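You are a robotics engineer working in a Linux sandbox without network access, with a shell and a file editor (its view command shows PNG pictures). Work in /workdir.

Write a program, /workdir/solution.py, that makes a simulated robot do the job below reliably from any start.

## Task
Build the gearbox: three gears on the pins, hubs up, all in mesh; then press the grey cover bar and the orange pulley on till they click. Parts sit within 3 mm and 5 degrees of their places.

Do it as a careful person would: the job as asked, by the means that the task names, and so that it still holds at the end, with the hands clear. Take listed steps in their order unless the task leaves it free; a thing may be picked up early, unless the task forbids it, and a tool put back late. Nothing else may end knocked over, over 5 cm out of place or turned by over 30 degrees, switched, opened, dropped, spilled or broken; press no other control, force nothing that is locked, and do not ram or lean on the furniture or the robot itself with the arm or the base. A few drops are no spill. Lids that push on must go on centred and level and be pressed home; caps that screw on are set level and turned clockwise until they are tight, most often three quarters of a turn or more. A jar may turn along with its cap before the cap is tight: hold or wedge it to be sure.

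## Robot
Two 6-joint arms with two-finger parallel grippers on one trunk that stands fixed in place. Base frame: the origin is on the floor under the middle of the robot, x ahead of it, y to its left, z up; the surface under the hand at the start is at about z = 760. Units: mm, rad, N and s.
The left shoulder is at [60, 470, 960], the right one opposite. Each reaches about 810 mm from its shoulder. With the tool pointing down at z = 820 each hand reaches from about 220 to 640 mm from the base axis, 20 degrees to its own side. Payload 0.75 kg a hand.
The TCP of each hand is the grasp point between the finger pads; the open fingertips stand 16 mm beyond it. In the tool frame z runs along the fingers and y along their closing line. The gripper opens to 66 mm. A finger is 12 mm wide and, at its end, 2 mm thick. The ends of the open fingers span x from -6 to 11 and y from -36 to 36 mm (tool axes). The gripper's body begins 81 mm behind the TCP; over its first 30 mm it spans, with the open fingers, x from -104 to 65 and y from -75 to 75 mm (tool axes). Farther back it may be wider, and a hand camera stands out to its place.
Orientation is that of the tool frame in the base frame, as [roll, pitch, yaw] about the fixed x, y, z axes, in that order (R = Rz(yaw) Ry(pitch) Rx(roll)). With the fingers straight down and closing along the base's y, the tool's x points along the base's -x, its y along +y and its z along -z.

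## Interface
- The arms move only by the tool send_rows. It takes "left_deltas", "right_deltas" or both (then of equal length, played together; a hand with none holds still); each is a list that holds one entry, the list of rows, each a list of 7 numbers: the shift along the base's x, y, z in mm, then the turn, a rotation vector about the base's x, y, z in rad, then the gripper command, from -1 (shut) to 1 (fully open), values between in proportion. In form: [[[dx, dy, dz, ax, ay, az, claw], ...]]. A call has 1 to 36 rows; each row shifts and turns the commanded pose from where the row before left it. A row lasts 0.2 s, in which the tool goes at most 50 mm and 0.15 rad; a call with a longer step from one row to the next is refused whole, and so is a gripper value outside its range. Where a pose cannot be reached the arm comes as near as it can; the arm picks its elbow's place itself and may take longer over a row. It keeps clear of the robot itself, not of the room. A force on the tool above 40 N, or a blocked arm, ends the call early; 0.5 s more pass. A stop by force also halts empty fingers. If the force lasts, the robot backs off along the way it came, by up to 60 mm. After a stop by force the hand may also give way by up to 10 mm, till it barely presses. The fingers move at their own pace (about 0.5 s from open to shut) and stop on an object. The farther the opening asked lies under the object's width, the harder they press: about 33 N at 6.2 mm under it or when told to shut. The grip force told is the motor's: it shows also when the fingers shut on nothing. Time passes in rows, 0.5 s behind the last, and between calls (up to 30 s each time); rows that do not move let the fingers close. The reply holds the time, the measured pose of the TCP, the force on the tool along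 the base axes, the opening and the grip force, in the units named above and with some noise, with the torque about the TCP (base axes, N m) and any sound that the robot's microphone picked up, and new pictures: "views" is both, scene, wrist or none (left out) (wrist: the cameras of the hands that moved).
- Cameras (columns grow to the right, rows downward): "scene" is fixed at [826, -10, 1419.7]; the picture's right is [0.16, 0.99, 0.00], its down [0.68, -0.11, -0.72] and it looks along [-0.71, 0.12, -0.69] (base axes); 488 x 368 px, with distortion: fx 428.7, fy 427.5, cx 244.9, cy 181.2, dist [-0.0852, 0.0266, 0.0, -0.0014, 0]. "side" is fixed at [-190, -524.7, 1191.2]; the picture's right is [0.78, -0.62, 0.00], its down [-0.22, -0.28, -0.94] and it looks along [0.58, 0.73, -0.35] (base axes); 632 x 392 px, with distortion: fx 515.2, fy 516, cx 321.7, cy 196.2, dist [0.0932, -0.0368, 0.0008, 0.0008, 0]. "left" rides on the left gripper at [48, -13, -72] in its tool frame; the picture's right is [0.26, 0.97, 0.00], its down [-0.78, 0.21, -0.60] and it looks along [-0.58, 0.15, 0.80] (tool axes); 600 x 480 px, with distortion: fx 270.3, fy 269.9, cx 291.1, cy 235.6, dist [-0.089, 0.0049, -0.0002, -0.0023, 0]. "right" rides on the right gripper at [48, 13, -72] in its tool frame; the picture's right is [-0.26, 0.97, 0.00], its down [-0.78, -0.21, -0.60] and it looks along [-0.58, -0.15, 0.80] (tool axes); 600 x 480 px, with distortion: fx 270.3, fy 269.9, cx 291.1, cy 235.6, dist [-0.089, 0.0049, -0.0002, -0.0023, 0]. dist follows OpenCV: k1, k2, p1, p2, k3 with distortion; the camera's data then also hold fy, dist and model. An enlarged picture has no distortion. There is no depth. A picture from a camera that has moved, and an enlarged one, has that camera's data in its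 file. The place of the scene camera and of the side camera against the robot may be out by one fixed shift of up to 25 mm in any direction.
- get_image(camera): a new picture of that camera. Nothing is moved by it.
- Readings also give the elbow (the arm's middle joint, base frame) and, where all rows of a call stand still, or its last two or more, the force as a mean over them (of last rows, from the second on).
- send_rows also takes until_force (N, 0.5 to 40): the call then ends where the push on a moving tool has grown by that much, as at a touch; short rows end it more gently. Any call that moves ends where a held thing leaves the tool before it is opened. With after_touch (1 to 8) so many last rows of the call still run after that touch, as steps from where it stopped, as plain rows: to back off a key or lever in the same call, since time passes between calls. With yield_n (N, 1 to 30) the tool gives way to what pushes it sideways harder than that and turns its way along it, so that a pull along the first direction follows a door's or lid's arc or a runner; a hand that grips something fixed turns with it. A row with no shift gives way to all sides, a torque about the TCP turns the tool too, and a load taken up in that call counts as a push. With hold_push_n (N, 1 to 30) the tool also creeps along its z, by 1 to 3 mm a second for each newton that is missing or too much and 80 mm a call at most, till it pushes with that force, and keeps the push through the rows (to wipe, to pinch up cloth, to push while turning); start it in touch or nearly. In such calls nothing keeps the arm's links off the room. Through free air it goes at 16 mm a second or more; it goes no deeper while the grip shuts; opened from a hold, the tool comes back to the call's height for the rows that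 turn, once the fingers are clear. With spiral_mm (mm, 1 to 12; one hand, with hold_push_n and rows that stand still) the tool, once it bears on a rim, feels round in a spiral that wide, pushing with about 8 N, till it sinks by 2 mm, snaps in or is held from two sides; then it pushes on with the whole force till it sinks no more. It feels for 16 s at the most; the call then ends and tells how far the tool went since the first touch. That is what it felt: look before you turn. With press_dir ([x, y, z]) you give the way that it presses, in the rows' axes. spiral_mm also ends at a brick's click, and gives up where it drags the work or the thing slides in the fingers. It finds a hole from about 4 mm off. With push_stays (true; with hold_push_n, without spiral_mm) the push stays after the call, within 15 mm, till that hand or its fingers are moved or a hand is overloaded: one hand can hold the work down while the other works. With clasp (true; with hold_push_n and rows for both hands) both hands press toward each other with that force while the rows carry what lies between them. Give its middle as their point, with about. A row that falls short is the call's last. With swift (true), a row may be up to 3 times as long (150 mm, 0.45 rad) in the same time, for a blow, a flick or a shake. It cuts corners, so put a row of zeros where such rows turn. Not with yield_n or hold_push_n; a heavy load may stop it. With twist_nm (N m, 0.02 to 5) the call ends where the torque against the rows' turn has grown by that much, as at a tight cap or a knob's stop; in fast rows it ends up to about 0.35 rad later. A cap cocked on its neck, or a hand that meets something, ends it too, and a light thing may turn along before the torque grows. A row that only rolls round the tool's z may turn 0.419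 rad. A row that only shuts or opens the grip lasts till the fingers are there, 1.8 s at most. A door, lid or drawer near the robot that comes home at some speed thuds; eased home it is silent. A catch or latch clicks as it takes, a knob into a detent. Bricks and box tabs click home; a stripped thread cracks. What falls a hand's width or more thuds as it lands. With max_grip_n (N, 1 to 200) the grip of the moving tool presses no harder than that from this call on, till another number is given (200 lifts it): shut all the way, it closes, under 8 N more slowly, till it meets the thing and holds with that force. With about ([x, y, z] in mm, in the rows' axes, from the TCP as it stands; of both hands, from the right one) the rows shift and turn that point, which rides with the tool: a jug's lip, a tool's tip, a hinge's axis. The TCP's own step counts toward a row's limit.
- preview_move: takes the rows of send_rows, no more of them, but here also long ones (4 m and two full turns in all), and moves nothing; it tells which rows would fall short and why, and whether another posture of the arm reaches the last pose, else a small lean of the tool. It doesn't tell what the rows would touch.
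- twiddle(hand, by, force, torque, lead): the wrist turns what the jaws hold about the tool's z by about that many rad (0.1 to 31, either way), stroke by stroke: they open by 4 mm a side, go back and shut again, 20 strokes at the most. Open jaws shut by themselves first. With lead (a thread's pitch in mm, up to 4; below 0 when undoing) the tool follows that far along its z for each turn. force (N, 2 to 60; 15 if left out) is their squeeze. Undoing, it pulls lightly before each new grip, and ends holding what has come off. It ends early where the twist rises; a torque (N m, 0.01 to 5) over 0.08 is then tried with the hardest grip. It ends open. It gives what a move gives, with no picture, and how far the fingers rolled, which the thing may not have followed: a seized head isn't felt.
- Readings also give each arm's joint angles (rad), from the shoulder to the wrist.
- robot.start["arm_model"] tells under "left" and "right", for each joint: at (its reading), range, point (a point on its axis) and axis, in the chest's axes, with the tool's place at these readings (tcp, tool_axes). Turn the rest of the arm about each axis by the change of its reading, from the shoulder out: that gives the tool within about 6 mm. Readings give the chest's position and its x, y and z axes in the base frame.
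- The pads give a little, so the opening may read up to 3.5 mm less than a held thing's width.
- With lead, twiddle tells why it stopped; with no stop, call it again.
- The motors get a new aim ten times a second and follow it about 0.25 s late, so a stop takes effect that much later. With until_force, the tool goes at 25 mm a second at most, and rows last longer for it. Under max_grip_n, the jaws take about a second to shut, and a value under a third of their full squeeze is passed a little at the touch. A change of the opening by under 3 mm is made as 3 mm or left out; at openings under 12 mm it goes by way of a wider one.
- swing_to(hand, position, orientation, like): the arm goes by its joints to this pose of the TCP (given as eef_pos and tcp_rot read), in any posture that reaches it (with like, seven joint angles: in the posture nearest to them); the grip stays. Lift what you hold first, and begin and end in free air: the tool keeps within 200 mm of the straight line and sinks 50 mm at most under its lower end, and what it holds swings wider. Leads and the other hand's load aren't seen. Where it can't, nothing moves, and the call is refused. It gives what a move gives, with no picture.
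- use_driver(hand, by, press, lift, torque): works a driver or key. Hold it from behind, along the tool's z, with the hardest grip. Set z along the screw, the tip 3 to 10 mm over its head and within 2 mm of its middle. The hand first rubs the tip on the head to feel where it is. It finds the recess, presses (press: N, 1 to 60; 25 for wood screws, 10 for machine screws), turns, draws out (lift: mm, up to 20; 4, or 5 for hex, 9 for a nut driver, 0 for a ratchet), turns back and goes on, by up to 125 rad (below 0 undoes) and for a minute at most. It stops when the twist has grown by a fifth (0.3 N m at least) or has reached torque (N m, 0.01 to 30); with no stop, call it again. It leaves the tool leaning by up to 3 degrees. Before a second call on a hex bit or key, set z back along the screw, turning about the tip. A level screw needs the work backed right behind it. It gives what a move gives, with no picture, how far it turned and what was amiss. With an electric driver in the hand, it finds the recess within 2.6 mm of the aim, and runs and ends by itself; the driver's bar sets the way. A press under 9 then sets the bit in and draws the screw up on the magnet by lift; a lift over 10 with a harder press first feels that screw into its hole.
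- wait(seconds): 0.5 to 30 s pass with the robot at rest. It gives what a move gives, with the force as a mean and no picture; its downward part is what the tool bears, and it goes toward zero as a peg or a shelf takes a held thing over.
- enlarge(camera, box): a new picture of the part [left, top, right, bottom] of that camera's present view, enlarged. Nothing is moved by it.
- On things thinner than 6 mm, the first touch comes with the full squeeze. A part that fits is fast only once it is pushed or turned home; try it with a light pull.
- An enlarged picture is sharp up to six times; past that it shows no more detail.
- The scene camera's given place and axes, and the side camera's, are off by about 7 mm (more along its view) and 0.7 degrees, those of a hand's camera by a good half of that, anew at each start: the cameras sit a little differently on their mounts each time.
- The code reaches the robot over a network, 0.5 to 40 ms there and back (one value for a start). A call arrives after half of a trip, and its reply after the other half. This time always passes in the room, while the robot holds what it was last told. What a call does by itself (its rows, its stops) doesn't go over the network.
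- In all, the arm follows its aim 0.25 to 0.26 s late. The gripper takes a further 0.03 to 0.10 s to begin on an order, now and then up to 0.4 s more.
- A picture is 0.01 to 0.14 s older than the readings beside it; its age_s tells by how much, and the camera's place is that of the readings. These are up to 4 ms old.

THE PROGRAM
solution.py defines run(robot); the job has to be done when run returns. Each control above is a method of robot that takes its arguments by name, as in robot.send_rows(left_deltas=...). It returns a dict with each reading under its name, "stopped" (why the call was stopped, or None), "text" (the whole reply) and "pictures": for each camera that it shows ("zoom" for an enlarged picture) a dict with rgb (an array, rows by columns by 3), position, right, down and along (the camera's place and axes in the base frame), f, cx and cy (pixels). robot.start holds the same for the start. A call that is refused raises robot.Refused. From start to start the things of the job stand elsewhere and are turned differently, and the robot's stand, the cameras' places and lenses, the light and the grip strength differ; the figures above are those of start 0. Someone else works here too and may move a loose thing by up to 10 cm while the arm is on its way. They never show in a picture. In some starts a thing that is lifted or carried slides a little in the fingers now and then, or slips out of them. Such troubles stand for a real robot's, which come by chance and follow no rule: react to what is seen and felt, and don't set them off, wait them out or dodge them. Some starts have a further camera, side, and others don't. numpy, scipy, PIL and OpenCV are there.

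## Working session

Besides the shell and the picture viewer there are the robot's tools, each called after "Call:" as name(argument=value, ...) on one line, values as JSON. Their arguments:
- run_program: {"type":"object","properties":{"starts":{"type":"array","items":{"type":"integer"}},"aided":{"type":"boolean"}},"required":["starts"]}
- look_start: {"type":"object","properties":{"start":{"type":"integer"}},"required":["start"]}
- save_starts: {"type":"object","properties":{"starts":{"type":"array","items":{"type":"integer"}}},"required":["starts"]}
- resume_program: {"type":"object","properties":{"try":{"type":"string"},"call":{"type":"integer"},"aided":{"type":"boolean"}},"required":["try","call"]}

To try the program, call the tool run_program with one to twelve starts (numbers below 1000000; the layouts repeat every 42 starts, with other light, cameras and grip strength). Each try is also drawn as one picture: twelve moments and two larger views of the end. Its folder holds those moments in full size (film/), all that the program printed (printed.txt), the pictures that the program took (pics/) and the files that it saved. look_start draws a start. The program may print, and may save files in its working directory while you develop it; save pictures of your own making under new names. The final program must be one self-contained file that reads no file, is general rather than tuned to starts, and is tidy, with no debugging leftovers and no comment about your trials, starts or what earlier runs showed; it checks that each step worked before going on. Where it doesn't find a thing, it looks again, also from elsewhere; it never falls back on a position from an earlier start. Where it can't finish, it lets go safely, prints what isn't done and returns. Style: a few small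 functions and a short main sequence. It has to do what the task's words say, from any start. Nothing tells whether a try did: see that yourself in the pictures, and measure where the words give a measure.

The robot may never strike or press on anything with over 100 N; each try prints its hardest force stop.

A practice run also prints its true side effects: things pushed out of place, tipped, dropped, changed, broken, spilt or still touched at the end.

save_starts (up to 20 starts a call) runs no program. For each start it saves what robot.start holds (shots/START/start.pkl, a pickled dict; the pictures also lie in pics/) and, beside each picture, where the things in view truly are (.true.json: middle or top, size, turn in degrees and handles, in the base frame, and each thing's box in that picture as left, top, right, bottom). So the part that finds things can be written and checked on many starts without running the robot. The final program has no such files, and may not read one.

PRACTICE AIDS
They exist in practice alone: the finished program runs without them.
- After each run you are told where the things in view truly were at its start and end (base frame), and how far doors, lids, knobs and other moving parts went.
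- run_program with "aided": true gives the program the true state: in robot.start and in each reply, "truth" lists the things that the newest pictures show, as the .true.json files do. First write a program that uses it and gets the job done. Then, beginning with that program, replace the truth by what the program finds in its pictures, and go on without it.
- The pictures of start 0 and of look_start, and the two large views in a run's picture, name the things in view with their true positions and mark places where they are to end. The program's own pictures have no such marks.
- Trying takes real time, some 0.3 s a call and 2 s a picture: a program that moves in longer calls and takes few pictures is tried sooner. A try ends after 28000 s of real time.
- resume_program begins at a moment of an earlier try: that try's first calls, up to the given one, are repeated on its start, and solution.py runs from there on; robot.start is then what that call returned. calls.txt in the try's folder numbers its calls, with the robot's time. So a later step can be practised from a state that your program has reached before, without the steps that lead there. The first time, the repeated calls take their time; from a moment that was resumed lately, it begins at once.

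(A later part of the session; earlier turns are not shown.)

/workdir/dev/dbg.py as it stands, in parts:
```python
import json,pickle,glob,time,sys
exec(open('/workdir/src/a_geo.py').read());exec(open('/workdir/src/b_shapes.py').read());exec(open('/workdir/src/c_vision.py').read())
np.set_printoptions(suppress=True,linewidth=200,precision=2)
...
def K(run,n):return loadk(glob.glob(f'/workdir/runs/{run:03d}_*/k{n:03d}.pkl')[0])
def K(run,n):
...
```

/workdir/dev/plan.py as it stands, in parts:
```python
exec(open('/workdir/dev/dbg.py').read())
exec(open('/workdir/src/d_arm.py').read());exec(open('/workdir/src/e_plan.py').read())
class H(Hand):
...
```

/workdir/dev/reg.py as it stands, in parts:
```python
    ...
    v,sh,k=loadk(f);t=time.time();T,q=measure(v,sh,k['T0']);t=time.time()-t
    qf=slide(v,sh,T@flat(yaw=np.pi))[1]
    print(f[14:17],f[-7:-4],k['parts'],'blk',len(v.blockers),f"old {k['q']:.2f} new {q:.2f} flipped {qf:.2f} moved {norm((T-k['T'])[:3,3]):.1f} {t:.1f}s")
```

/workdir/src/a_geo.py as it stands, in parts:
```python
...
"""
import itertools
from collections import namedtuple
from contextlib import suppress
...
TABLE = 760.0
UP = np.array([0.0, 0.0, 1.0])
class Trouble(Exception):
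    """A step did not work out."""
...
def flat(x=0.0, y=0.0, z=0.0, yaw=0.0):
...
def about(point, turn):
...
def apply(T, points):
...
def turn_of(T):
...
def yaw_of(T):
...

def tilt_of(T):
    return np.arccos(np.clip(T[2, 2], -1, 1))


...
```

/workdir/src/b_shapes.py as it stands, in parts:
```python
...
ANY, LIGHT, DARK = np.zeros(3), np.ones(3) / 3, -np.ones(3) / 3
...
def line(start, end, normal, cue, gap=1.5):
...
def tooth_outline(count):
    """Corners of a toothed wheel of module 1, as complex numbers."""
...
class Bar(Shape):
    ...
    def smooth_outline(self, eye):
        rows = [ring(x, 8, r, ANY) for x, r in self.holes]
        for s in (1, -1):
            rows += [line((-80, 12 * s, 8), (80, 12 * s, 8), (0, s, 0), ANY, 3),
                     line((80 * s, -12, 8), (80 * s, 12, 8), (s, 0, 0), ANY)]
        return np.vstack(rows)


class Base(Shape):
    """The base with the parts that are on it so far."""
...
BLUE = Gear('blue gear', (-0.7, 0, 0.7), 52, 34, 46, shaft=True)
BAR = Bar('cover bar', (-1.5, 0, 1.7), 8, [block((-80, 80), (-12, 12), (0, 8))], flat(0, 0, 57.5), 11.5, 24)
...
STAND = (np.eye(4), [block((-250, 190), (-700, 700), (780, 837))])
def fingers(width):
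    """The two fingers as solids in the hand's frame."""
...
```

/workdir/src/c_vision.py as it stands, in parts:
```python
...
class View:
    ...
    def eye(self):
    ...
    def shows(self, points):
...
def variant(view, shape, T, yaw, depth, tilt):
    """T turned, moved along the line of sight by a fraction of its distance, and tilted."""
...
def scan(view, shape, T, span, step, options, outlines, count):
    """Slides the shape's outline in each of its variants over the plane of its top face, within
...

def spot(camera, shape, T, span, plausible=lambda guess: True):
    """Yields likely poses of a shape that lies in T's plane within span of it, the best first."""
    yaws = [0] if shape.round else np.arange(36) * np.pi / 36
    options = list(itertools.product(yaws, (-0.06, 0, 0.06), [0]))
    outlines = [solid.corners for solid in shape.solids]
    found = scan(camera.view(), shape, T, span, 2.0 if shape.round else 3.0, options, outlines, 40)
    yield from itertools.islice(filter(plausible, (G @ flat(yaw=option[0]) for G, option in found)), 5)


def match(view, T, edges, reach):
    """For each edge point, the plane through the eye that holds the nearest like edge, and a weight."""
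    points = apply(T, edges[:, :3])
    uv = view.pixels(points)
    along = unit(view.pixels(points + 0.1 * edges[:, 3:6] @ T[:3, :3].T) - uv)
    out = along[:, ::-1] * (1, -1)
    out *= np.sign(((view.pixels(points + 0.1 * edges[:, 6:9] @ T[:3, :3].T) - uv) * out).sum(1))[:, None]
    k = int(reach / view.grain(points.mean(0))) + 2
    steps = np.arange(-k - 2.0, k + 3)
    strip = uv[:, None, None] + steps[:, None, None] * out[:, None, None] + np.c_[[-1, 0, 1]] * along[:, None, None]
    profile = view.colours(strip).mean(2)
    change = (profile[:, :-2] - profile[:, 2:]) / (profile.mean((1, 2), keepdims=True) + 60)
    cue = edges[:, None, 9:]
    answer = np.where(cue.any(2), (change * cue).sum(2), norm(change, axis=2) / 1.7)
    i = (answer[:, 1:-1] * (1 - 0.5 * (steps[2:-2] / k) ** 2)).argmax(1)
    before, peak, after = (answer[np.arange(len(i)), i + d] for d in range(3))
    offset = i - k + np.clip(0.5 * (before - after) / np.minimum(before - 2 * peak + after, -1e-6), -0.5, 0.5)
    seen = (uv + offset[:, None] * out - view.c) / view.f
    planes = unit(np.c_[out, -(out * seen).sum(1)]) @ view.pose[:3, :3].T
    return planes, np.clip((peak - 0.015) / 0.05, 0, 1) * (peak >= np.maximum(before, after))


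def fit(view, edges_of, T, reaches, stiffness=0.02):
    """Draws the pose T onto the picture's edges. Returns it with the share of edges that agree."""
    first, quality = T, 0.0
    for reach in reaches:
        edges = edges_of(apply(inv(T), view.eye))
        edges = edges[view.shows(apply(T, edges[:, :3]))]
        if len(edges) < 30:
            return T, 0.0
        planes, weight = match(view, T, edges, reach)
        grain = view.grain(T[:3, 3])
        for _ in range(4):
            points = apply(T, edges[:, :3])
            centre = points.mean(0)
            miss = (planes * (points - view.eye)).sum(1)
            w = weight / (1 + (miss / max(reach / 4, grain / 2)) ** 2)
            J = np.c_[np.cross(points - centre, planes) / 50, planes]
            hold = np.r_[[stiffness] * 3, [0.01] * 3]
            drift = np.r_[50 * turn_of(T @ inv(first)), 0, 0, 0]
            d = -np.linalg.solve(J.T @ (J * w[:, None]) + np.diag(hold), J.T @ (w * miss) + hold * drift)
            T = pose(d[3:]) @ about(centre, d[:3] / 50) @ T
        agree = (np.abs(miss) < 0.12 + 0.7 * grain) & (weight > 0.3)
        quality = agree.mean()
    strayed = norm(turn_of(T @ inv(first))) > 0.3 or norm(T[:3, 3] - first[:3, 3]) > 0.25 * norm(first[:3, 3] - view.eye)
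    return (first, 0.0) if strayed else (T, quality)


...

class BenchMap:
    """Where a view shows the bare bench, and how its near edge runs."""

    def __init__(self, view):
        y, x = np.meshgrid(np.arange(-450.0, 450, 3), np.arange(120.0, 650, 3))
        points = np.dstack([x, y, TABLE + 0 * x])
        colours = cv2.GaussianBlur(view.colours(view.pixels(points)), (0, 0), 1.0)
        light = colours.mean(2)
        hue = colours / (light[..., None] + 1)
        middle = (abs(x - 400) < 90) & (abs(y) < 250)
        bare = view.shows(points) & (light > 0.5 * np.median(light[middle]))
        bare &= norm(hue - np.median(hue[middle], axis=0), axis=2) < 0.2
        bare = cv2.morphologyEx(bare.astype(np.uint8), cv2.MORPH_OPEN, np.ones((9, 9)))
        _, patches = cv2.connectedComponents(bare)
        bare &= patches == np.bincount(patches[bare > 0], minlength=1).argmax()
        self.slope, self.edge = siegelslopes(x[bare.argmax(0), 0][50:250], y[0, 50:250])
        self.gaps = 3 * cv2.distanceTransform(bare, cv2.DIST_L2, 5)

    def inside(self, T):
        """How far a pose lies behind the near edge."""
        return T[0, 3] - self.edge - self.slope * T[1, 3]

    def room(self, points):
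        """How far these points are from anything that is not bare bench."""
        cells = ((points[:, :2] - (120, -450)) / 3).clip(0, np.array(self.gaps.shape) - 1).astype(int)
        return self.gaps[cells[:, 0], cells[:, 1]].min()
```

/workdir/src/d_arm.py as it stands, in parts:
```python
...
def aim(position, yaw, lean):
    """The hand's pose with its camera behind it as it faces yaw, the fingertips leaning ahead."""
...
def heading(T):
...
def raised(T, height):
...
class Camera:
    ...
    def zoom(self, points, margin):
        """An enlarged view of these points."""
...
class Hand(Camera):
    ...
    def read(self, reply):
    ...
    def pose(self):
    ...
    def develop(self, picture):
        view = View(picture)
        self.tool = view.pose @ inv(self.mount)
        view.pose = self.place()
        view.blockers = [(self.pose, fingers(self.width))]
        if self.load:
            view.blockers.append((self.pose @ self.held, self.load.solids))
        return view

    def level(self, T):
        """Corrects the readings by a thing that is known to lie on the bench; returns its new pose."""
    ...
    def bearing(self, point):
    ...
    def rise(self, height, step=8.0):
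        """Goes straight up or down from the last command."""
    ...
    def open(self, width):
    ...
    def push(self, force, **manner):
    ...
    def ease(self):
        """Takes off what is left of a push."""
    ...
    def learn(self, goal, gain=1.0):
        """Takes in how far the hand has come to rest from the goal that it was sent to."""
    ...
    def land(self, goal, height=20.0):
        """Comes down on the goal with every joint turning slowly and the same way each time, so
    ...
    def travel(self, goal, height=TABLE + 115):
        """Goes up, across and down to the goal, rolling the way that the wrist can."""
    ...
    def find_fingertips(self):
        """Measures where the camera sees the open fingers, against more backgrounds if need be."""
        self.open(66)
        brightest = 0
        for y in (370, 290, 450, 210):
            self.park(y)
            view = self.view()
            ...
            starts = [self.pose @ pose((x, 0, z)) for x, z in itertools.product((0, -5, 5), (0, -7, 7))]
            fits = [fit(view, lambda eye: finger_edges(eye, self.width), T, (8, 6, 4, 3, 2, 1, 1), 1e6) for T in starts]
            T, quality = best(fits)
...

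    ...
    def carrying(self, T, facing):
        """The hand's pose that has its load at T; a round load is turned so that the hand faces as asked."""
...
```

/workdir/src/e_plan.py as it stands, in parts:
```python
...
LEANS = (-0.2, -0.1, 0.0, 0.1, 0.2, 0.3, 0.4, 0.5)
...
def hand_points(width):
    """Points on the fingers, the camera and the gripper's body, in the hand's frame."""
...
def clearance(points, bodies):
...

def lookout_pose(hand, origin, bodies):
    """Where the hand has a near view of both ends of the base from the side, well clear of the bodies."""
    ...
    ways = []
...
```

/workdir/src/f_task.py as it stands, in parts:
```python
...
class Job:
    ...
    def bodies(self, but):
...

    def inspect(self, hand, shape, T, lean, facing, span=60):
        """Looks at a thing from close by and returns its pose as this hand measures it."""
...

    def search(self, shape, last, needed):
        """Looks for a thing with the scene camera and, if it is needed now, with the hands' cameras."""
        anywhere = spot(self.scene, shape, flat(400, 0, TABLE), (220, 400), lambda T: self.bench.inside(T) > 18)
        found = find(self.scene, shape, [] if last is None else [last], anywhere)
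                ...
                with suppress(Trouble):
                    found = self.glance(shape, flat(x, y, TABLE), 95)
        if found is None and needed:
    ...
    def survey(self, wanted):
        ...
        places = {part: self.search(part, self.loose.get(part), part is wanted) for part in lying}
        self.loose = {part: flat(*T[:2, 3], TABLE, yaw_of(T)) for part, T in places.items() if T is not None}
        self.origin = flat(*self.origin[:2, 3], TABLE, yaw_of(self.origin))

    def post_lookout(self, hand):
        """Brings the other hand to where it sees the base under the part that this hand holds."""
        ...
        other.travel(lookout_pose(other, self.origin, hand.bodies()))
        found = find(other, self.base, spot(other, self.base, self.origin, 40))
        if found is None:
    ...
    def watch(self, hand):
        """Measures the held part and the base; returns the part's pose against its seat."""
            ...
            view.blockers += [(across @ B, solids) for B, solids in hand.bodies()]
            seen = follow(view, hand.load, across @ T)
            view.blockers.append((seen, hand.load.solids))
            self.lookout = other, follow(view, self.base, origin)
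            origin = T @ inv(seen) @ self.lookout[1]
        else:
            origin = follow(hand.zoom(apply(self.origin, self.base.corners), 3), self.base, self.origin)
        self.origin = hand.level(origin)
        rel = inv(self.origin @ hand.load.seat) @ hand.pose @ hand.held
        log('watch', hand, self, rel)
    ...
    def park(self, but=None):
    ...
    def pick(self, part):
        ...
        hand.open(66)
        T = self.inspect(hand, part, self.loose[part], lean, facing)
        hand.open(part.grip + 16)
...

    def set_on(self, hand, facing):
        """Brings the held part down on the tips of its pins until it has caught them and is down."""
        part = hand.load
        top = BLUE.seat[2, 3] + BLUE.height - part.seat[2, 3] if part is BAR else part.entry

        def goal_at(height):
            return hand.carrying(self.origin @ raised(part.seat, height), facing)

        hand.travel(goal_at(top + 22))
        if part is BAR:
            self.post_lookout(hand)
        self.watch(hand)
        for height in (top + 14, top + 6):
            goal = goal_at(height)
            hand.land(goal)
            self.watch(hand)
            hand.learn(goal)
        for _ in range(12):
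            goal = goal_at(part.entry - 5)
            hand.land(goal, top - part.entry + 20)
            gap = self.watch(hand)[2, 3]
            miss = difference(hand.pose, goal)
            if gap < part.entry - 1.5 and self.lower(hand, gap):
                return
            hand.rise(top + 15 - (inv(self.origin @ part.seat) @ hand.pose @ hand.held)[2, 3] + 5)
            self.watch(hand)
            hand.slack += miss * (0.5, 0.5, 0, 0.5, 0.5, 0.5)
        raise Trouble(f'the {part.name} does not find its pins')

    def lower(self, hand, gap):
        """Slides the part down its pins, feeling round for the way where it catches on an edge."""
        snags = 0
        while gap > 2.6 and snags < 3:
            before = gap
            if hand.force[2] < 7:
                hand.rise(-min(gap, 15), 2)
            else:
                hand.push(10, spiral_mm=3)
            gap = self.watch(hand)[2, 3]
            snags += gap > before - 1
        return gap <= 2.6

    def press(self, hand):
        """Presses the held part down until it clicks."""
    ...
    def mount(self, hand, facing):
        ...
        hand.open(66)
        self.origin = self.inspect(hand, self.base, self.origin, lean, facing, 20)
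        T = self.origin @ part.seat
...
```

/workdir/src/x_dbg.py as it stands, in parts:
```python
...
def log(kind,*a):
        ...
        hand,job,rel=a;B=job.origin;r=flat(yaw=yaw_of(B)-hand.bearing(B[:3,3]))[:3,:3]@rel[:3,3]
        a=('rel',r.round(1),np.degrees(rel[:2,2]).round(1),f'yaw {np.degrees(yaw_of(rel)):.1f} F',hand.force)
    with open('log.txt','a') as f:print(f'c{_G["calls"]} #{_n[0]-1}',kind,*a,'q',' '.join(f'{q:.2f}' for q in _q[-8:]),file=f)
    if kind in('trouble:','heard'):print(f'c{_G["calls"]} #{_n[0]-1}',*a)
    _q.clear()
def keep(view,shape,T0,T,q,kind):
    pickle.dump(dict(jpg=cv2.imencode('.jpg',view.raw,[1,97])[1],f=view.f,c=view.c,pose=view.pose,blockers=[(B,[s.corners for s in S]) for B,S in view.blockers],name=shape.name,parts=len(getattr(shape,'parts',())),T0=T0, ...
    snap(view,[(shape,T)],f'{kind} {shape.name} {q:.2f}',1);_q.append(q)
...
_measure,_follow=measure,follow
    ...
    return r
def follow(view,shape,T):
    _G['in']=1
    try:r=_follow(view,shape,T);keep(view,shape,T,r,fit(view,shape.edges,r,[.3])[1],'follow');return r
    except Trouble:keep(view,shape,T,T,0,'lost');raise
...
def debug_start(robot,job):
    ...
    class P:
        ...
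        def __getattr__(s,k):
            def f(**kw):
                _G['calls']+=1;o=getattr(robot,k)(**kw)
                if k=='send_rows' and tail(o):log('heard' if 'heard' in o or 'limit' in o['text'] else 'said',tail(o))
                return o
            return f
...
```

```bash
cd /workdir && python3 - <<'E'
p='src/c_vision.py';s=open(p).read()
old=s[s.index("def spot(camera"):s.index("def match(")]
new='''def spot(camera, shape, T, span, swing=np.pi / 2, plausible=lambda guess: True):
    """Yields likely poses of a shape that lies in T's plane, within span and swing of it, the best first."""
    yaws = [0] if shape.round else np.arange(-swing, swing, 0.07)
    options = list(itertools.product(yaws, (-0.06, 0, 0.06), [0]))
    outlines = [solid.corners for solid in shape.solids]
    found = scan(camera.view(), shape, T, span, 2.0 if shape.round else 3.0, options, outlines, 40)
    yield from itertools.islice(filter(plausible, (G @ flat(yaw=option[0]) for G, option in found)), 5)


'''
s=s.replace(old,new)
old=s[s.index("def fit(view"):s.index("class BenchMap")]
new='''def fit(view, edges_of, T, reaches, stiffness):
    """Draws the pose T onto the picture's edges, against a stiffness of its turn about each axis.
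    Returns it with the share of the edges that agree."""
    first, quality, hold = T, 0.0, np.r_[stiffness, [0.01] * 3]
    for k, reach in enumerate(reaches):
        if k % 3 == 0:
            edges = edges_of(apply(inv(T), view.eye))
            edges = edges[view.shows(apply(T, edges[:, :3]))]
        if len(edges) < 30:
            return T, 0.0
        planes, weight = match(view, T, edges, reach)
        grain = view.grain(T[:3, 3])
        for _ in range(4):
            points = apply(T, edges[:, :3])
            centre = points.mean(0)
            miss = (planes * (points - view.eye)).sum(1)
            w = weight / (1 + (miss / max(reach / 4, grain / 2)) ** 2)
            J = np.c_[np.cross(points - centre, planes) / 50, planes]
            drift = np.r_[50 * turn_of(T @ inv(first)), 0, 0, 0]
            d = -np.linalg.solve(J.T @ (J * w[:, None]) + np.diag(hold), J.T @ (w * miss) + hold * drift)
            T = pose(d[3:]) @ about(centre, d[:3] / 50) @ T
        quality = ((np.abs(miss) < 0.12 + 0.7 * grain) & (weight > 0.3)).sum() / (len(edges) + 5)
    strayed = norm(turn_of(T @ inv(first))) > 0.3 or norm(T[:3, 3] - first[:3, 3]) > 0.25 * norm(first[:3, 3] - view.eye)
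    return (first, 0.0) if strayed else (T, quality)


def best(results):
    return max(results, key=lambda result: result[1])


def track(view, shape, T, slack, steadiness=0.02):
    """Refines a pose that is known to within slack (mm); steadiness is the trust in its tilt."""
    reaches = [r for r in (8, 6, 4, 3, 2, 1.5, 1) if r <= slack] + [0.7, 0.5, 0.3]
    return fit(view, shape.edges, T, reaches, (steadiness, steadiness, 0.02))


def hunt(view, shape, T, span, steadiness=0.02):
    """Refines the pose of a long thing that may be out by span (mm) across the line of sight."""
    shifts = itertools.product(np.arange(-span, span + 1, 7), repeat=2)
    rough = best(track(view, shape, pose(view.pose[:3, :2] @ shift) @ T, 6, max(steadiness, 0.2)) for shift in shifts)
    upright = about(rough[0][:3, 3], np.cross(rough[0][:3, 2], T[:3, 2])) @ rough[0] if steadiness > 1 else rough[0]
    return best([rough] + [track(view, shape, upright @ flat(x), 3, steadiness) for x in (-5, 0, 5)])


def measure(view, shape, T):
    """Refines a rough pose, which may be off by some mm and, for a long thing, end for end."""
    if not shape.round:
        return best(hunt(view, shape, T @ flat(yaw=yaw), 7) for yaw in (0, np.pi))
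    yaws, step, outline = [0], 0.6, shape.corners
    if shape.teeth:
        corners = tooth_outline(shape.teeth)
        yaws, step = np.arange(4) * np.pi / 2 / shape.teeth, 0.35
        outline = np.c_[corners.real, corners.imag, shape.face + 0 * corners.real]
    options = list(itertools.product(yaws, np.arange(-0.09, 0.1, 0.03), (-0.06, 0, 0.06)))
    return best(track(view, shape, variant(view, shape, G, *option), 1 if shape.teeth else 1.5)
                for G, option in scan(view, shape, T, 7, step, options, [outline], 3))


def find(camera, shape, *guesses):
    """Looks closely at these lists of guesses in turn; returns the shape's pose or None."""
    found = None, 0.52
    for guess in itertools.chain(*guesses):
        found = best([found, measure(camera.zoom(apply(guess, shape.corners), 14), shape, guess)])
        if found[1] > 0.64:
            break
    return found[0]


def follow(view, shape, T, steadiness=0.02):
    """The pose of a thing that was at T a moment ago."""
    found = track(view, shape, T, 1.5, steadiness)
    if found[1] < 0.68:
        found = best([found, measure(view, shape, T) if shape.round else hunt(view, shape, T, 14, steadiness)])
    if found[1] < 0.45:
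        raise Trouble(f'the {shape.name} is not where it was')
    return found[0]


'''
s=s.replace(old,new)
open(p,'w').write(s)

p='src/a_geo.py';s=open(p).read()
s=s.replace('''def tilt_of(T):''','''def on_bench(T):
    return flat(*T[:2, 3], TABLE, yaw_of(T))


def upright(T):
    return flat(*T[:3, 3], yaw_of(T))


def tilt_of(T):''')
s=s.replace("import itertools\n","import copy\nimport itertools\n")
open(p,'w').write(s)
p='src/c_vision.py';s=open(p).read()
s=s.replace("""    upright = about(rough[0][:3, 3], np.cross(rough[0][:3, 2], T[:3, 2])) @ rough[0] if steadiness > 1 else rough[0]
    return best([rough] + [track(view, shape, upright @ flat(x), 3, steadiness) for x in (-5, 0, 5)])
""","""    return best([rough] + [track(view, shape, rough[0] @ flat(x), 3, steadiness) for x in (-5, 0, 5)])
""")
open(p,'w').write(s)

p='src/b_shapes.py';s=open(p).read()
s=s.replace("""                     line((80 * s, -12, 8), (80 * s, 12, 8), (s, 0, 0), ANY)]
""","""                     line((80 * s, -12, 8), (80 * s, 12, 8), (s, 0, 0), ANY)]
            if s * eye[1] > 0.5 * eye[2]:
                rows += [line((-80, 12 * s, 0), (80, 12 * s, 0), (0, 0, -1), ANY, 4)]
                rows += [line((x, 12 * s, 0), (x, 12 * s, 8), (x / 80, 0, 0), ANY, 1) for x in (-80, 80)]
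""")
open(p,'w').write(s)

p='src/d_arm.py';s=open(p).read()
s=s.replace("""        view.blockers = [(self.pose, fingers(self.width))]
        if self.load:
            view.blockers.append((self.pose @ self.held, self.load.solids))
        return view
""","""        view.blockers = self.blockers(self.pose)
        return view

    def blockers(self, T):
        return [(T, fingers(self.width))] + ([(T @ self.held, self.load.solids)] if self.load else [])

    def unseen(self, T, marks, bodies=()):
        \"\"\"The share of these points that the camera would not show with the hand at T.\"\"\"
        view = copy.copy(self.lens)
        view.pose, view.blockers = T @ inv(self.tip) @ self.mount, self.blockers(T) + list(bodies)
        return 1 - view.shows(marks).mean()
""")
s=s.replace("(8, 6, 4, 3, 2, 1, 1), 1e6)","(8, 6, 4, 3, 2, 1, 1), [1e6] * 3)")
open(p,'w').write(s)

p='src/e_plan.py';s=open(p).read()
old=s[s.index("def lookout_pose"):]
new='''def viewpoint(hand, shape, T, lean, facing):
    """Where the hand, with this lean and facing, has a near and full view of a thing at T."""
    size = np.abs(shape.corners).max(0) + 12
    marks = apply(T, list(itertools.product(*np.outer(size[:2], np.linspace(-1, 1, 5)), [shape.face])))
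    ways = []
    for x, y, back in itertools.product((-15, 5, 25, 45), range(-120, 121, 30), range(90, 251, 20)):
        goal = aim(T[:3, 3] + UP * shape.face, facing, lean) @ pose((x, y, -back))
        if goal[2, 3] > TABLE + 115:
            cost = min(hand.effort(goal, 595), 20) + back / 50 + abs(y) / 100
            ways.append((cost + 10 * hand.unseen(goal, marks), goal))
    return min(ways, key=lambda way: way[0])[1]


def lookout_pose(hand, origin, bodies):
    """Where the hand has a near view of both ends of the base from the side, well clear of the bodies."""
    target, points = apply(origin, (0, 0, 55)), hand_points(66)
    marks = apply(origin, list(itertools.product((-90, -60, 60, 90), (-30, 30), (25, 65, 105))))
    ways = []
    for turn, lean, x, back in itertools.product(np.arange(-5, 6) / 5, (0.4, 0.55, 0.7), (-10, 15), range(150, 331, 30)):
        goal = aim(target, hand.bearing(target) + turn, lean) @ pose((x, 0, -back))
        effort = hand.effort(goal)
        if effort < np.inf and clearance(apply(goal, points), bodies + [STAND]) > 45:
            askew = np.cos(heading(goal) - yaw_of(origin)) ** 2
            ways.append((effort + back / 40 + 3 * askew + 12 * hand.unseen(goal, marks, bodies), goal))
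    if not ways:
        raise Trouble('the other hand cannot get a view of the base')
    return min(ways, key=lambda way: way[0])[1]


'''
s=s.replace(old,new)
open(p,'w').write(s)

p='src/f_task.py';s=open(p).read()
old=s[s.index("    def inspect(self"):s.index("    def search(self")]
new='''    def inspect(self, hand, shape, T, lean, facing, span=50, swing=0.21):
        """Looks at a thing from close by and returns its pose as this hand measures it."""
        hand.travel(viewpoint(hand, shape, T, lean, facing))
        found = find(hand, shape, spot(hand, shape, T, span, swing))
        if found is None:
            raise Trouble(f'the {shape.name} is not where it was')
        return hand.level(found)

    def glance(self, shape, T, **bounds):
        """Inspects a thing with the empty hand that gets there most easily."""
        ways = [(hand.effort(aim(T[:3, 3] + 90 * UP, hand.bearing(T[:3, 3]), lean)), hand, lean)
                for hand in self.hands if not hand.load for lean in LEANS[2:] + (0.65, 0.8)]
        effort, hand, lean = min(ways, key=lambda way: way[0])
        if effort == np.inf:
            raise Trouble(f'the {shape.name} is out of reach')
        self.park(but=hand)
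        return self.inspect(hand, shape, T, lean, hand.bearing(T[:3, 3]), **bounds)

'''
s=s.replace(old,new)
s=s.replace("(220, 400), lambda T:","(220, 400), plausible=lambda T:").replace("flat(x, y, TABLE), 95)","flat(x, y, TABLE), span=95, swing=np.pi / 2)")
s=s.replace("flat(*T[:2, 3], TABLE, yaw_of(T)) for","on_bench(T) for").replace("flat(*self.origin[:2, 3], TABLE, yaw_of(self.origin))","on_bench(self.origin)")
s=s.replace("spot(other, self.base, self.origin, 40))","spot(other, self.base, self.origin, 50, 0.21))")
s=s.replace("""            self.lookout = other, follow(view, self.base, origin)
            origin = T @ inv(seen) @ self.lookout[1]
        else:
            origin = follow(hand.zoom(apply(self.origin, self.base.corners), 3), self.base, self.origin)
        self.origin = hand.level(origin)
""","""            self.lookout = other, follow(view, self.base, upright(origin), 2.7)
            self.origin = T @ inv(seen) @ self.lookout[1]
        else:
            view = hand.zoom(apply(self.origin, self.base.corners), 3)
            self.origin = follow(view, self.base, upright(self.origin), 2.7)
""")
s=s.replace("seen = follow(view, hand.load, across @ T)","seen = follow(view, hand.load, across @ T, 0.3)")
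old=s[s.index("    def set_on(self"):s.index("    def press(self")]
new='''    def set_on(self, hand, facing):
        """Lines the held part up over its pins and brings it down on them."""
        part = hand.load
        clear = 8 + (BLUE.seat[2, 3] + BLUE.height - part.seat[2, 3] if part is BAR else part.entry)

        def goal_at(height):
            return hand.carrying(self.origin @ raised(part.seat, height), facing)

        hand.travel(goal_at(clear + 20))
        if part is BAR:
            self.post_lookout(hand)
        self.watch(hand)
        for _ in range(4):
            for extra in (8, 0, 0, 0, 0):
                goal = goal_at(clear + extra)
                hand.land(goal)
                rel = self.watch(hand)
                hand.learn(goal, 1.0 if extra else 0.8)
                if not extra and norm(rel[:2, 3]) < 1.5 and abs(rel[2, 3] - clear) < 3:
                    break
            hand.land(goal_at(part.entry - 5), clear - part.entry + 12)
            if self.lower(hand):
                return
            hand.ease()
            hand.rise(clear + 20 - self.watch(hand)[2, 3])
            self.watch(hand)
        raise Trouble(f'the {part.name} does not find its pins')

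    def lower(self, hand):
        """Slides the part down its pins, feeling round for the way where it bears on a tip or an edge."""
        gap, snags = self.watch(hand)[2, 3], 0
        while gap > 2.5 and snags < 3:
            before = gap
            if hand.force[2] < 6:
                hand.rise(-min(gap, 15), 2)
            else:
                hand.push(10, spiral_mm=4)
            gap = self.watch(hand)[2, 3]
            snags += gap > before - 1
        return gap <= 2.5

'''
s=s.replace(old,new)
s=s.replace("lean, facing, 20)","lean, facing)")
open(p,'w').write(s)

p='src/x_dbg.py';s=open(p).read()
s=s.replace("""def follow(view,shape,T):
    _G['in']=1
    try:r=_follow(view,shape,T);keep(view,shape,T,r,fit(view,shape.edges,r,[.3])[1],'follow');return r""","""def follow(view,shape,T,*a):
    _G['in']=1
    try:r=_follow(view,shape,T,*a);keep(view,shape,T,r,fit(view,shape.edges,r,[.3],[100]*3)[1],'follow');return r""")
s=s.replace("""                _G['calls']+=1;o=getattr(robot,k)(**kw)
""","""                _G['calls']+=1;o=getattr(robot,k)(**kw)
                for t in o.get('truth',[]):_G[t['name']]=t
""")
s=s.replace("""F',hand.force)
""","""F',hand.force)
        t,b=_G.get(hand.load.name),_G.get('gearbox base')
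        if t and b:
            e=np.array(t['centre'])-UP*t['size'][2]/2-apply(flat(*b['centre'][:2],760,np.radians(b['yaw']))@hand.load.seat,(0,0,0))
            a+=('true',(flat(yaw=-hand.bearing(B[:3,3]))[:3,:3]@e).round(1),t['tilt'])
""")
open(p,'w').write(s)
E
cat > dev/reg2.py <<'E'
exec(open('/workdir/dev/dbg.py').read())
for R,n in(('023_start3',16),('023_start1',16),('023_start1',87),('023_start4',41),('023_start4',58),('023_start4',83),('023_start1',46),('023_start1',54)):
    v,sh,k=K(R,n);t=time.time();T,q=hunt(v,sh,upright(k['T0']),14,2.7);print(R,n,k['kind'],f"{k['q']:.2f} -> {q:.2f}",(T-k['T0'])[:3,3].round(1),(T-k['T'])[:3,3].round(1),(T[:2,2]*57.3).round(1),f'{time.time()-t:.1f}s')
E
python3 dev/reg2.py; sed -i 's/qf=slide(v,sh,T@flat(yaw=np.pi))\[1\]/qf=hunt(v,sh,T@flat(yaw=np.pi),0)[1]/' dev/reg.py; python3 dev/reg.py 018 022 | awk 'NR%3==0'; ./mk.sh x_dbg.py
```

```text
023_start3 16 lost 0.00 -> 0.65 [  8.5 -14.9   0.6] [  8.5 -14.9   0.6] [-0.4  0.4] 1.1s
023_start1 16 lost 0.00 -> 0.94 [ 7.6 -4.4  0.5] [ 7.6 -4.4  0.5] [-0.5  0.2] 0.9s
023_start1 87 follow 0.54 -> 0.85 [ 5.4 -4.9  0.3] [-2.2 -3.2  8. ] [-0.3  0. ] 1.0s
023_start4 41 lost 0.00 -> 0.70 [  3.1 -11.3  -0.1] [  3.1 -11.3  -0.1] [-0.2  0.5] 1.0s
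023_start4 58 follow 0.47 -> 0.76 [  2.6 -11.   -1. ] [ 3.  -2.9 -4. ] [-0.1  0.3] 1.0s
023_start4 83 follow 0.87 -> 0.72 [3.2 4.8 2.1] [-0.5  0.1  0.5] [-0.3 -0.5] 0.9s
023_start1 46 lost 0.00 -> 0.91 [-11.9   9.1   0.9] [-11.9   9.1   0.9] [ 0.1 -0. ] 0.9s
023_start1 54 lost 0.00 -> 0.79 [ 8.  -4.8  0.7] [ 8.  -4.8  0.7] [-0.1  0.1] 1.0s
018 002 0 blk 0 old 0.80 new 0.77 flipped 0.41 moved 0.0 1.0s
018 039 1 blk 1 old 0.68 new 0.63 flipped 0.46 moved 0.1 1.1s
018 067 2 blk 1 old 0.71 new 0.67 flipped 0.53 moved 0.1 1.0s
018 079 2 blk 2 old 0.16 new 0.18 flipped 0.13 moved 28.3 0.9s
018 082 2 blk 0 old 0.88 new 0.84 flipped 0.54 moved 0.0 1.0s
018 104 3 blk 0 old 0.90 new 0.87 flipped 0.57 moved 0.3 1.0s
018 120 3 blk 2 old 0.86 new 0.81 flipped 0.60 moved 0.3 0.9s
018 132 3 blk 0 old 0.91 new 0.87 flipped 0.57 moved 0.2 1.0s
018 141 3 blk 2 old 0.82 new 0.81 flipped 0.61 moved 0.1 1.0s
022 002 3 blk 0 old 0.91 new 0.88 flipped 0.58 moved 0.1 0.9s
022 027 4 blk 1 old 0.62 new 0.88 flipped 0.74 moved 5.0 1.3s
```

```bash
cd /workdir && ls && wc -l src/*.py && cat mk.sh && cat src/a_geo.py src/b_shapes.py
```

```text
__pycache__
dev
m.py
mk.sh
mont.py
mv.sh
pics
runs
shots
solution.py
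src
start0
tab.py
v
  112 src/a_geo.py
  190 src/b_shapes.py
  220 src/c_vision.py
  262 src/d_arm.py
   90 src/e_plan.py
  270 src/f_task.py
   80 src/x_dbg.py
   64 src/x_exp1.py
   19 src/x_exp2.py
   56 src/x_exp3.py
   73 src/x_exp4.py
   24 src/x_exp5.py
   11 src/x_exp6.py
    1 src/x_r.py
 1472 total
#!/bin/sh
cd /workdir/src; cat [a-w]_*.py "$@" > ../solution.py; python3 -m py_compile ../solution.py
"""Builds the gearbox: three gears on their pins, then the cover bar and the pulley pressed on.

Every pose is a 4x4 matrix in mm. A part's frame lies in the middle of its underside; a hand's
frame lies between its fingertips. Poses are measured by fitting edge models to the pictures.
"""
import copy
import itertools
from collections import namedtuple
from contextlib import suppress

import cv2
import numpy as np
from numpy.linalg import inv, norm
from scipy.spatial import ConvexHull
from scipy.spatial.transform import Rotation
from scipy.stats import siegelslopes

TABLE = 760.0
UP = np.array([0.0, 0.0, 1.0])


class Trouble(Exception):
    """A step did not work out."""


# ---------------------------------------------------------------- geometry

def unit(v):
    return v / (norm(v, axis=-1, keepdims=True) + 1e-12)


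def pose(shift=(0, 0, 0), turn=(0, 0, 0)):
    """The pose with this position and this rotation vector."""
    T = np.eye(4)
    T[:3, :3] = cv2.Rodrigues(np.array(turn, float))[0]
    T[:3, 3] = shift
    return T


def flat(x=0.0, y=0.0, z=0.0, yaw=0.0):
    return pose((x, y, z), (0, 0, yaw))


def about(point, turn):
    return pose(point, turn) @ pose(-np.asarray(point))


def apply(T, points):
    return np.asarray(points, float) @ T[:3, :3].T + T[:3, 3]


def turn_of(T):
    return Rotation.from_matrix(T[:3, :3]).as_rotvec()


def yaw_of(T):
    return np.arctan2(T[1, 0], T[0, 0])


def on_bench(T):
    return flat(*T[:2, 3], TABLE, yaw_of(T))


def upright(T):
    return flat(*T[:3, 3], yaw_of(T))


def tilt_of(T):
    return np.arccos(np.clip(T[2, 2], -1, 1))


def wrap(angle, period=2 * np.pi):
    return (angle + period / 2) % period - period / 2


class Solid:
    """A convex body, given by its corners."""

    def __init__(self, corners):
        self.corners = np.array(corners, float)
        self.planes = np.unique(ConvexHull(self.corners).equations.round(6), axis=0)

    def distance(self, points):
        return (points @ self.planes[:, :3].T + self.planes[:, 3]).max(-1)

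    def hides(self, eye, points, margin):
        a = self.planes[:, :3] @ eye + self.planes[:, 3] - margin
        b = points @ self.planes[:, :3].T + self.planes[:, 3] - margin
        t = a / (a - b + 1e-12)
        enter = np.where(a > 0, np.where(b > 0, 2, t), 0).max(-1)
        return enter < np.where((a <= 0) & (b > 0), t, 1).min(-1)


def cylinder(x, r, z0, z1):
    a = np.arange(20) * np.pi / 10
    return Solid([(x + r * np.cos(t), r * np.sin(t), z) for t in a for z in (z0, z1)])


def block(xs, ys, zs):
    return Solid(list(itertools.product(xs, ys, zs)))


def hidden(eye, points, bodies, margin):
    """Which points lie behind one of the bodies, each a pair of a pose and its solids."""
    out = np.zeros(points.shape[:-1], bool)
    for T, solids in bodies:
        local_eye, local = apply(inv(T), eye), apply(inv(T), points)
        for solid in solids:
            out |= solid.hides(local_eye, local, margin)
    return out


# ---------------------------------------------------------------- edge models
# An edge point is a row of: place, direction, outward normal, and the cue, which is the way
# that the colour inside differs from the colour outside (zero where any difference will do).

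ANY, LIGHT, DARK = np.zeros(3), np.ones(3) / 3, -np.ones(3) / 3
BRASS = np.array([0.6, 0.3, -0.9])


def edge_rows(points, directions, normals, cue):
    return np.hstack(np.broadcast_arrays(points, directions, normals, cue))


def ring(x, z, r, cue, y=0.0):
    a = np.linspace(0, 2 * np.pi, max(14, int(6 * r)), endpoint=False)
    normals = np.c_[np.cos(a), np.sin(a), 0 * a]
    return edge_rows([x, y, z] + r * normals, np.cross(UP, normals), normals, cue)


def line(start, end, normal, cue, gap=1.5):
    start, end = np.array(start, float), np.array(end, float)
    n = max(2, int(norm(end - start) / gap))
    points = start + (np.arange(n)[:, None] + 0.5) / n * (end - start)
    return edge_rows(points, unit(end - start), np.array(normal, float), cue)


def flanks(eye, start, end, r, cue, facing=(), gap=1.5):
    """The outline of a rod as seen from the eye; of a rounded edge, the side that is open."""
    axis = unit(np.subtract(end, start))
    sight = eye - start - axis * ((eye - start) @ axis)
    near = min(r / norm(sight), 1)
    rows = [np.zeros((0, 12))]
    for side in (1, -1):
        n = unit(sight) * near + side * np.cross(axis, unit(sight)) * np.sqrt(1 - near ** 2)
        if all(n @ np.array(f) > 0 for f in facing):
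            rows.append(line(start + r * n, end + r * n, n, cue, gap))
    return np.vstack(rows)


def tooth_outline(count):
    """Corners of a toothed wheel of module 1, as complex numbers."""
    root, tip = count / 2 - 1.1 + 0.9j, count / 2 + 1 + 0.41j
    tooth = np.array([np.conj(root), np.conj(tip), tip, root])
    return (tooth * np.exp(2j * np.pi * np.arange(count) / count)[:, None]).ravel()


def teeth(count, z, cue):
    corners = tooth_outline(count)
    sides = np.roll(corners, -1) - corners
    side = np.repeat(np.arange(len(corners)), np.tile([2, 1, 2, 1], count))
    p = corners[side] + sides[side] * np.tile([0.3, 0.7, 0.5, 0.3, 0.7, 0.5], count)
    directions = unit(np.c_[sides.real, sides.imag, 0 * sides.real])[side]
    return edge_rows(np.c_[p.real, p.imag, z + 0 * p.real], directions, np.cross(directions, UP), cue)


def within_teeth(count, points):
    p = points[..., 0] + 1j * points[..., 1]
    p = abs(p) * np.exp(1j * wrap(np.angle(p), 2 * np.pi / count)) - (count / 2 - 1.1)
    return (p.real < 0) | ((p.real < 2.1) & (abs(p.imag) < 0.9 - 0.233 * p.real))


class Shape:
    """What is known of a thing: `tint` is how its colour stands out from the bench, `face` the
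    height of its broad top, `seat` its place on the base, `entry` the height over that place at
    which it meets the tips of the pins, and `grip` the width that it is held by."""
    teeth = 0
    round = True

    def __init__(self, name, tint, face, solids, seat=None, entry=None, grip=None):
        self.name, self.tint, self.face, self.solids = name, np.array(tint), face, solids
        self.seat, self.entry, self.grip = seat, entry, grip
        self.corners = np.vstack([solid.corners for solid in solids])
        self.radius = norm(self.corners[:, :2], axis=1).max()
        self.height = self.corners[:, 2].max()

    def outline(self, eye):
        return self.smooth_outline(eye)

    def edges(self, eye):
        """The edge points that the thing itself does not hide from the eye."""
        rows = self.outline(eye)
        return rows[~hidden(eye, rows[:, :3], [(np.eye(4), self.solids)], -0.1)]


class Gear(Shape):
    def __init__(self, name, tint, count, x, z, shaft=False):
        hub = [cylinder(0, 6, 5, 20), cylinder(0, 4.45, 20, 32)] if shaft else [cylinder(0, 8, 5, 16)]
        super().__init__(name, tint, 5, [cylinder(0, count / 2, 0, 5)] + hub, flat(x, 0, z), 64 - z, 12 if shaft else 13)
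        self.teeth, self.shaft, self.shaded = count, shaft, count == 36
        self.rims = np.vstack([teeth(count, height, self.tint) for height in (0, 5)])

    def outline(self, eye):
        beside = self.rims[:, :3] + 0.25 * self.rims[:, 6:9]
        sight = (eye - beside) / (eye - beside)[:, 2:]
        passing = beside + sight * (np.linspace(0, 5, 11)[:, None, None] - beside[:, 2:])
        rim = self.rims[~within_teeth(self.teeth, passing).any(0) | (self.rims[:, 2] > 0) & self.shaded]
        top = ring(0, 33, 3.5, ANY) if self.shaft else ring(0, 16, 2.25, DARK)
        return np.vstack([rim, top, self.smooth_outline(eye)])

    def smooth_outline(self, eye):
        if not self.shaft:
            return np.zeros((0, 12))
        return np.vstack([flanks(eye, (0, 0, 6), (0, 0, 20), 6, ANY), flanks(eye, (0, 0, 22), (0, 0, 31), 4.45, ANY)])


class Pulley(Shape):
    def smooth_outline(self, eye):
        return np.vstack([ring(0, 12, 17, ANY), ring(0, 12, 4.74, ANY), ring(0, 0, 17, ANY)])


class Bar(Shape):
    round = False
    holes = ((-71, 3.03), (-28, 2.16), (1, 2.16), (34, 6.4), (72, 3.03))

    def smooth_outline(self, eye):
        rows = [ring(x, 8, r, ANY) for x, r in self.holes]
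        for s in (1, -1):
            rows += [line((-80, 12 * s, 8), (80, 12 * s, 8), (0, s, 0), ANY, 3),
                     line((80 * s, -12, 8), (80 * s, 12, 8), (s, 0, 0), ANY)]
            if s * eye[1] > 0.5 * eye[2]:
                rows += [line((-80, 12 * s, 0), (80, 12 * s, 0), (0, 0, -1), ANY, 4)]
                rows += [line((x, 12 * s, 0), (x, 12 * s, 8), (x / 80, 0, 0), ANY, 1) for x in (-80, 80)]
        return np.vstack(rows)


class Base(Shape):
    """The base with the parts that are on it so far."""
    round = False
    pins = ((-28, 32), (1, 39), (34, 46))
    posts = (-71, 72)

    def __init__(self, parts=()):
        solids = [block((-82, 82), (-34, 34), (0, 29)), cylinder(-52, 7, 30, 37.5)]
        for x, collar in self.pins:
            solids += [cylinder(x, 2, collar, 62), cylinder(x, 4.85, 30, collar - 0.4)]
        for x in self.posts:
            solids += [cylinder(x, 5, 30, 56), cylinder(x, 2.95, 56, 67)]
        solids += [Solid(apply(part.seat, solid.corners)) for part in parts for solid in part.solids]
        super().__init__('base', DARK * 1.5, 30, solids)
        self.parts = tuple(parts)

    def outline(self, eye):
        rows = []
        for x, collar in self.pins:
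            foot, top = ring(x, 30, 4.85, BRASS), ring(x, collar - 0.4, 4.85, BRASS)
            towards = (foot[:, 6:9] * (eye - foot[:, :3])).sum(1) > 0
            rows += [foot[towards], top[~towards], ring(x, 64, 1.2, LIGHT),
                     flanks(eye, (x, 0, collar + 1), (x, 0, 60), 2, ANY),
                     flanks(eye, (x, 0, 30.3), (x, 0, collar - 0.7), 4.85, BRASS)]
        for x in self.posts:
            rows += [flanks(eye, (x, 0, 31), (x, 0, 54.5), 5, ANY), flanks(eye, (x, 0, 58), (x, 0, 65), 2.95, ANY)]
        for s in (1, -1):
            rows += [flanks(eye, (-80, 32 * s, 27), (80, 32 * s, 27), 3, DARK, [(0, s, 0), UP], 3.5),
                     flanks(eye, (80 * s, -32, 27), (80 * s, 32, 27), 3, DARK, [(s, 0, 0), UP], 3)]
            for t in (1, -1):
                rows += [ring(75 * s, 30.45, 2.2, LIGHT, 28 * t),
                         flanks(eye, (80 * s, 32 * t, 6), (80 * s, 32 * t, 27), 3, DARK, [(s, 0, 0), (0, t, 0)], 2)]
        for part in self.parts:
            shift = part.seat[:3, 3]
            rows.append(part.smooth_outline(eye - shift) + np.r_[shift, np.zeros(9)])
        return np.vstack(rows)


WHITE = Gear('white gear', (-0.6, 0, 1.6), 36, -28, 32)
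RED = Gear('red gear', (0.8, -0.8, 0), 44, 1, 39)
BLUE = Gear('blue gear', (-0.7, 0, 0.7), 52, 34, 46, shaft=True)
BAR = Bar('cover bar', (-1.5, 0, 1.7), 8, [block((-80, 80), (-12, 12), (0, 8))], flat(0, 0, 57.5), 11.5, 24)
PULLEY = Pulley('pulley', (0.5, 0.3, -0.8), 12, [cylinder(0, 17, 0, 12)], flat(34, 0, 66), 13, 34)
PARTS = (WHITE, RED, BLUE, BAR, PULLEY)
GRIPPER = block((-107, 62), (-75, 75), (-200, -97))
STAND = (np.eye(4), [block((-250, 190), (-700, 700), (780, 837))])


def fingers(width):
    """The two fingers as solids in the hand's frame."""
    half = width / 2
    return [Solid([(x, s * (half + y), -t) for t in (0, 62)
                   for x in (-5 - 0.4 * t, 5 + 0.22 * t) for y in (0, 1.6 + 0.45 * t)]) for s in (1, -1)]


def finger_edges(eye, width):
    rows = []
    for s in (1, -1):
        y = s * width / 2
        rows.append(line((5, y + 1.6 * s, 0), (10, y + 12.35 * s, -25), (0, s, 0), DARK))
        if s * (y - eye[1]) > 6:
            rows += [line((-5, y, 0), (-14.25, y + 2.5 * s, -25), (-0.3, -s, 0), DARK),
                     line((-4.9, y, 0), (4.9, y, 0), (0, -s, 0), DARK, 1)]
    return np.vstack(rows)
```

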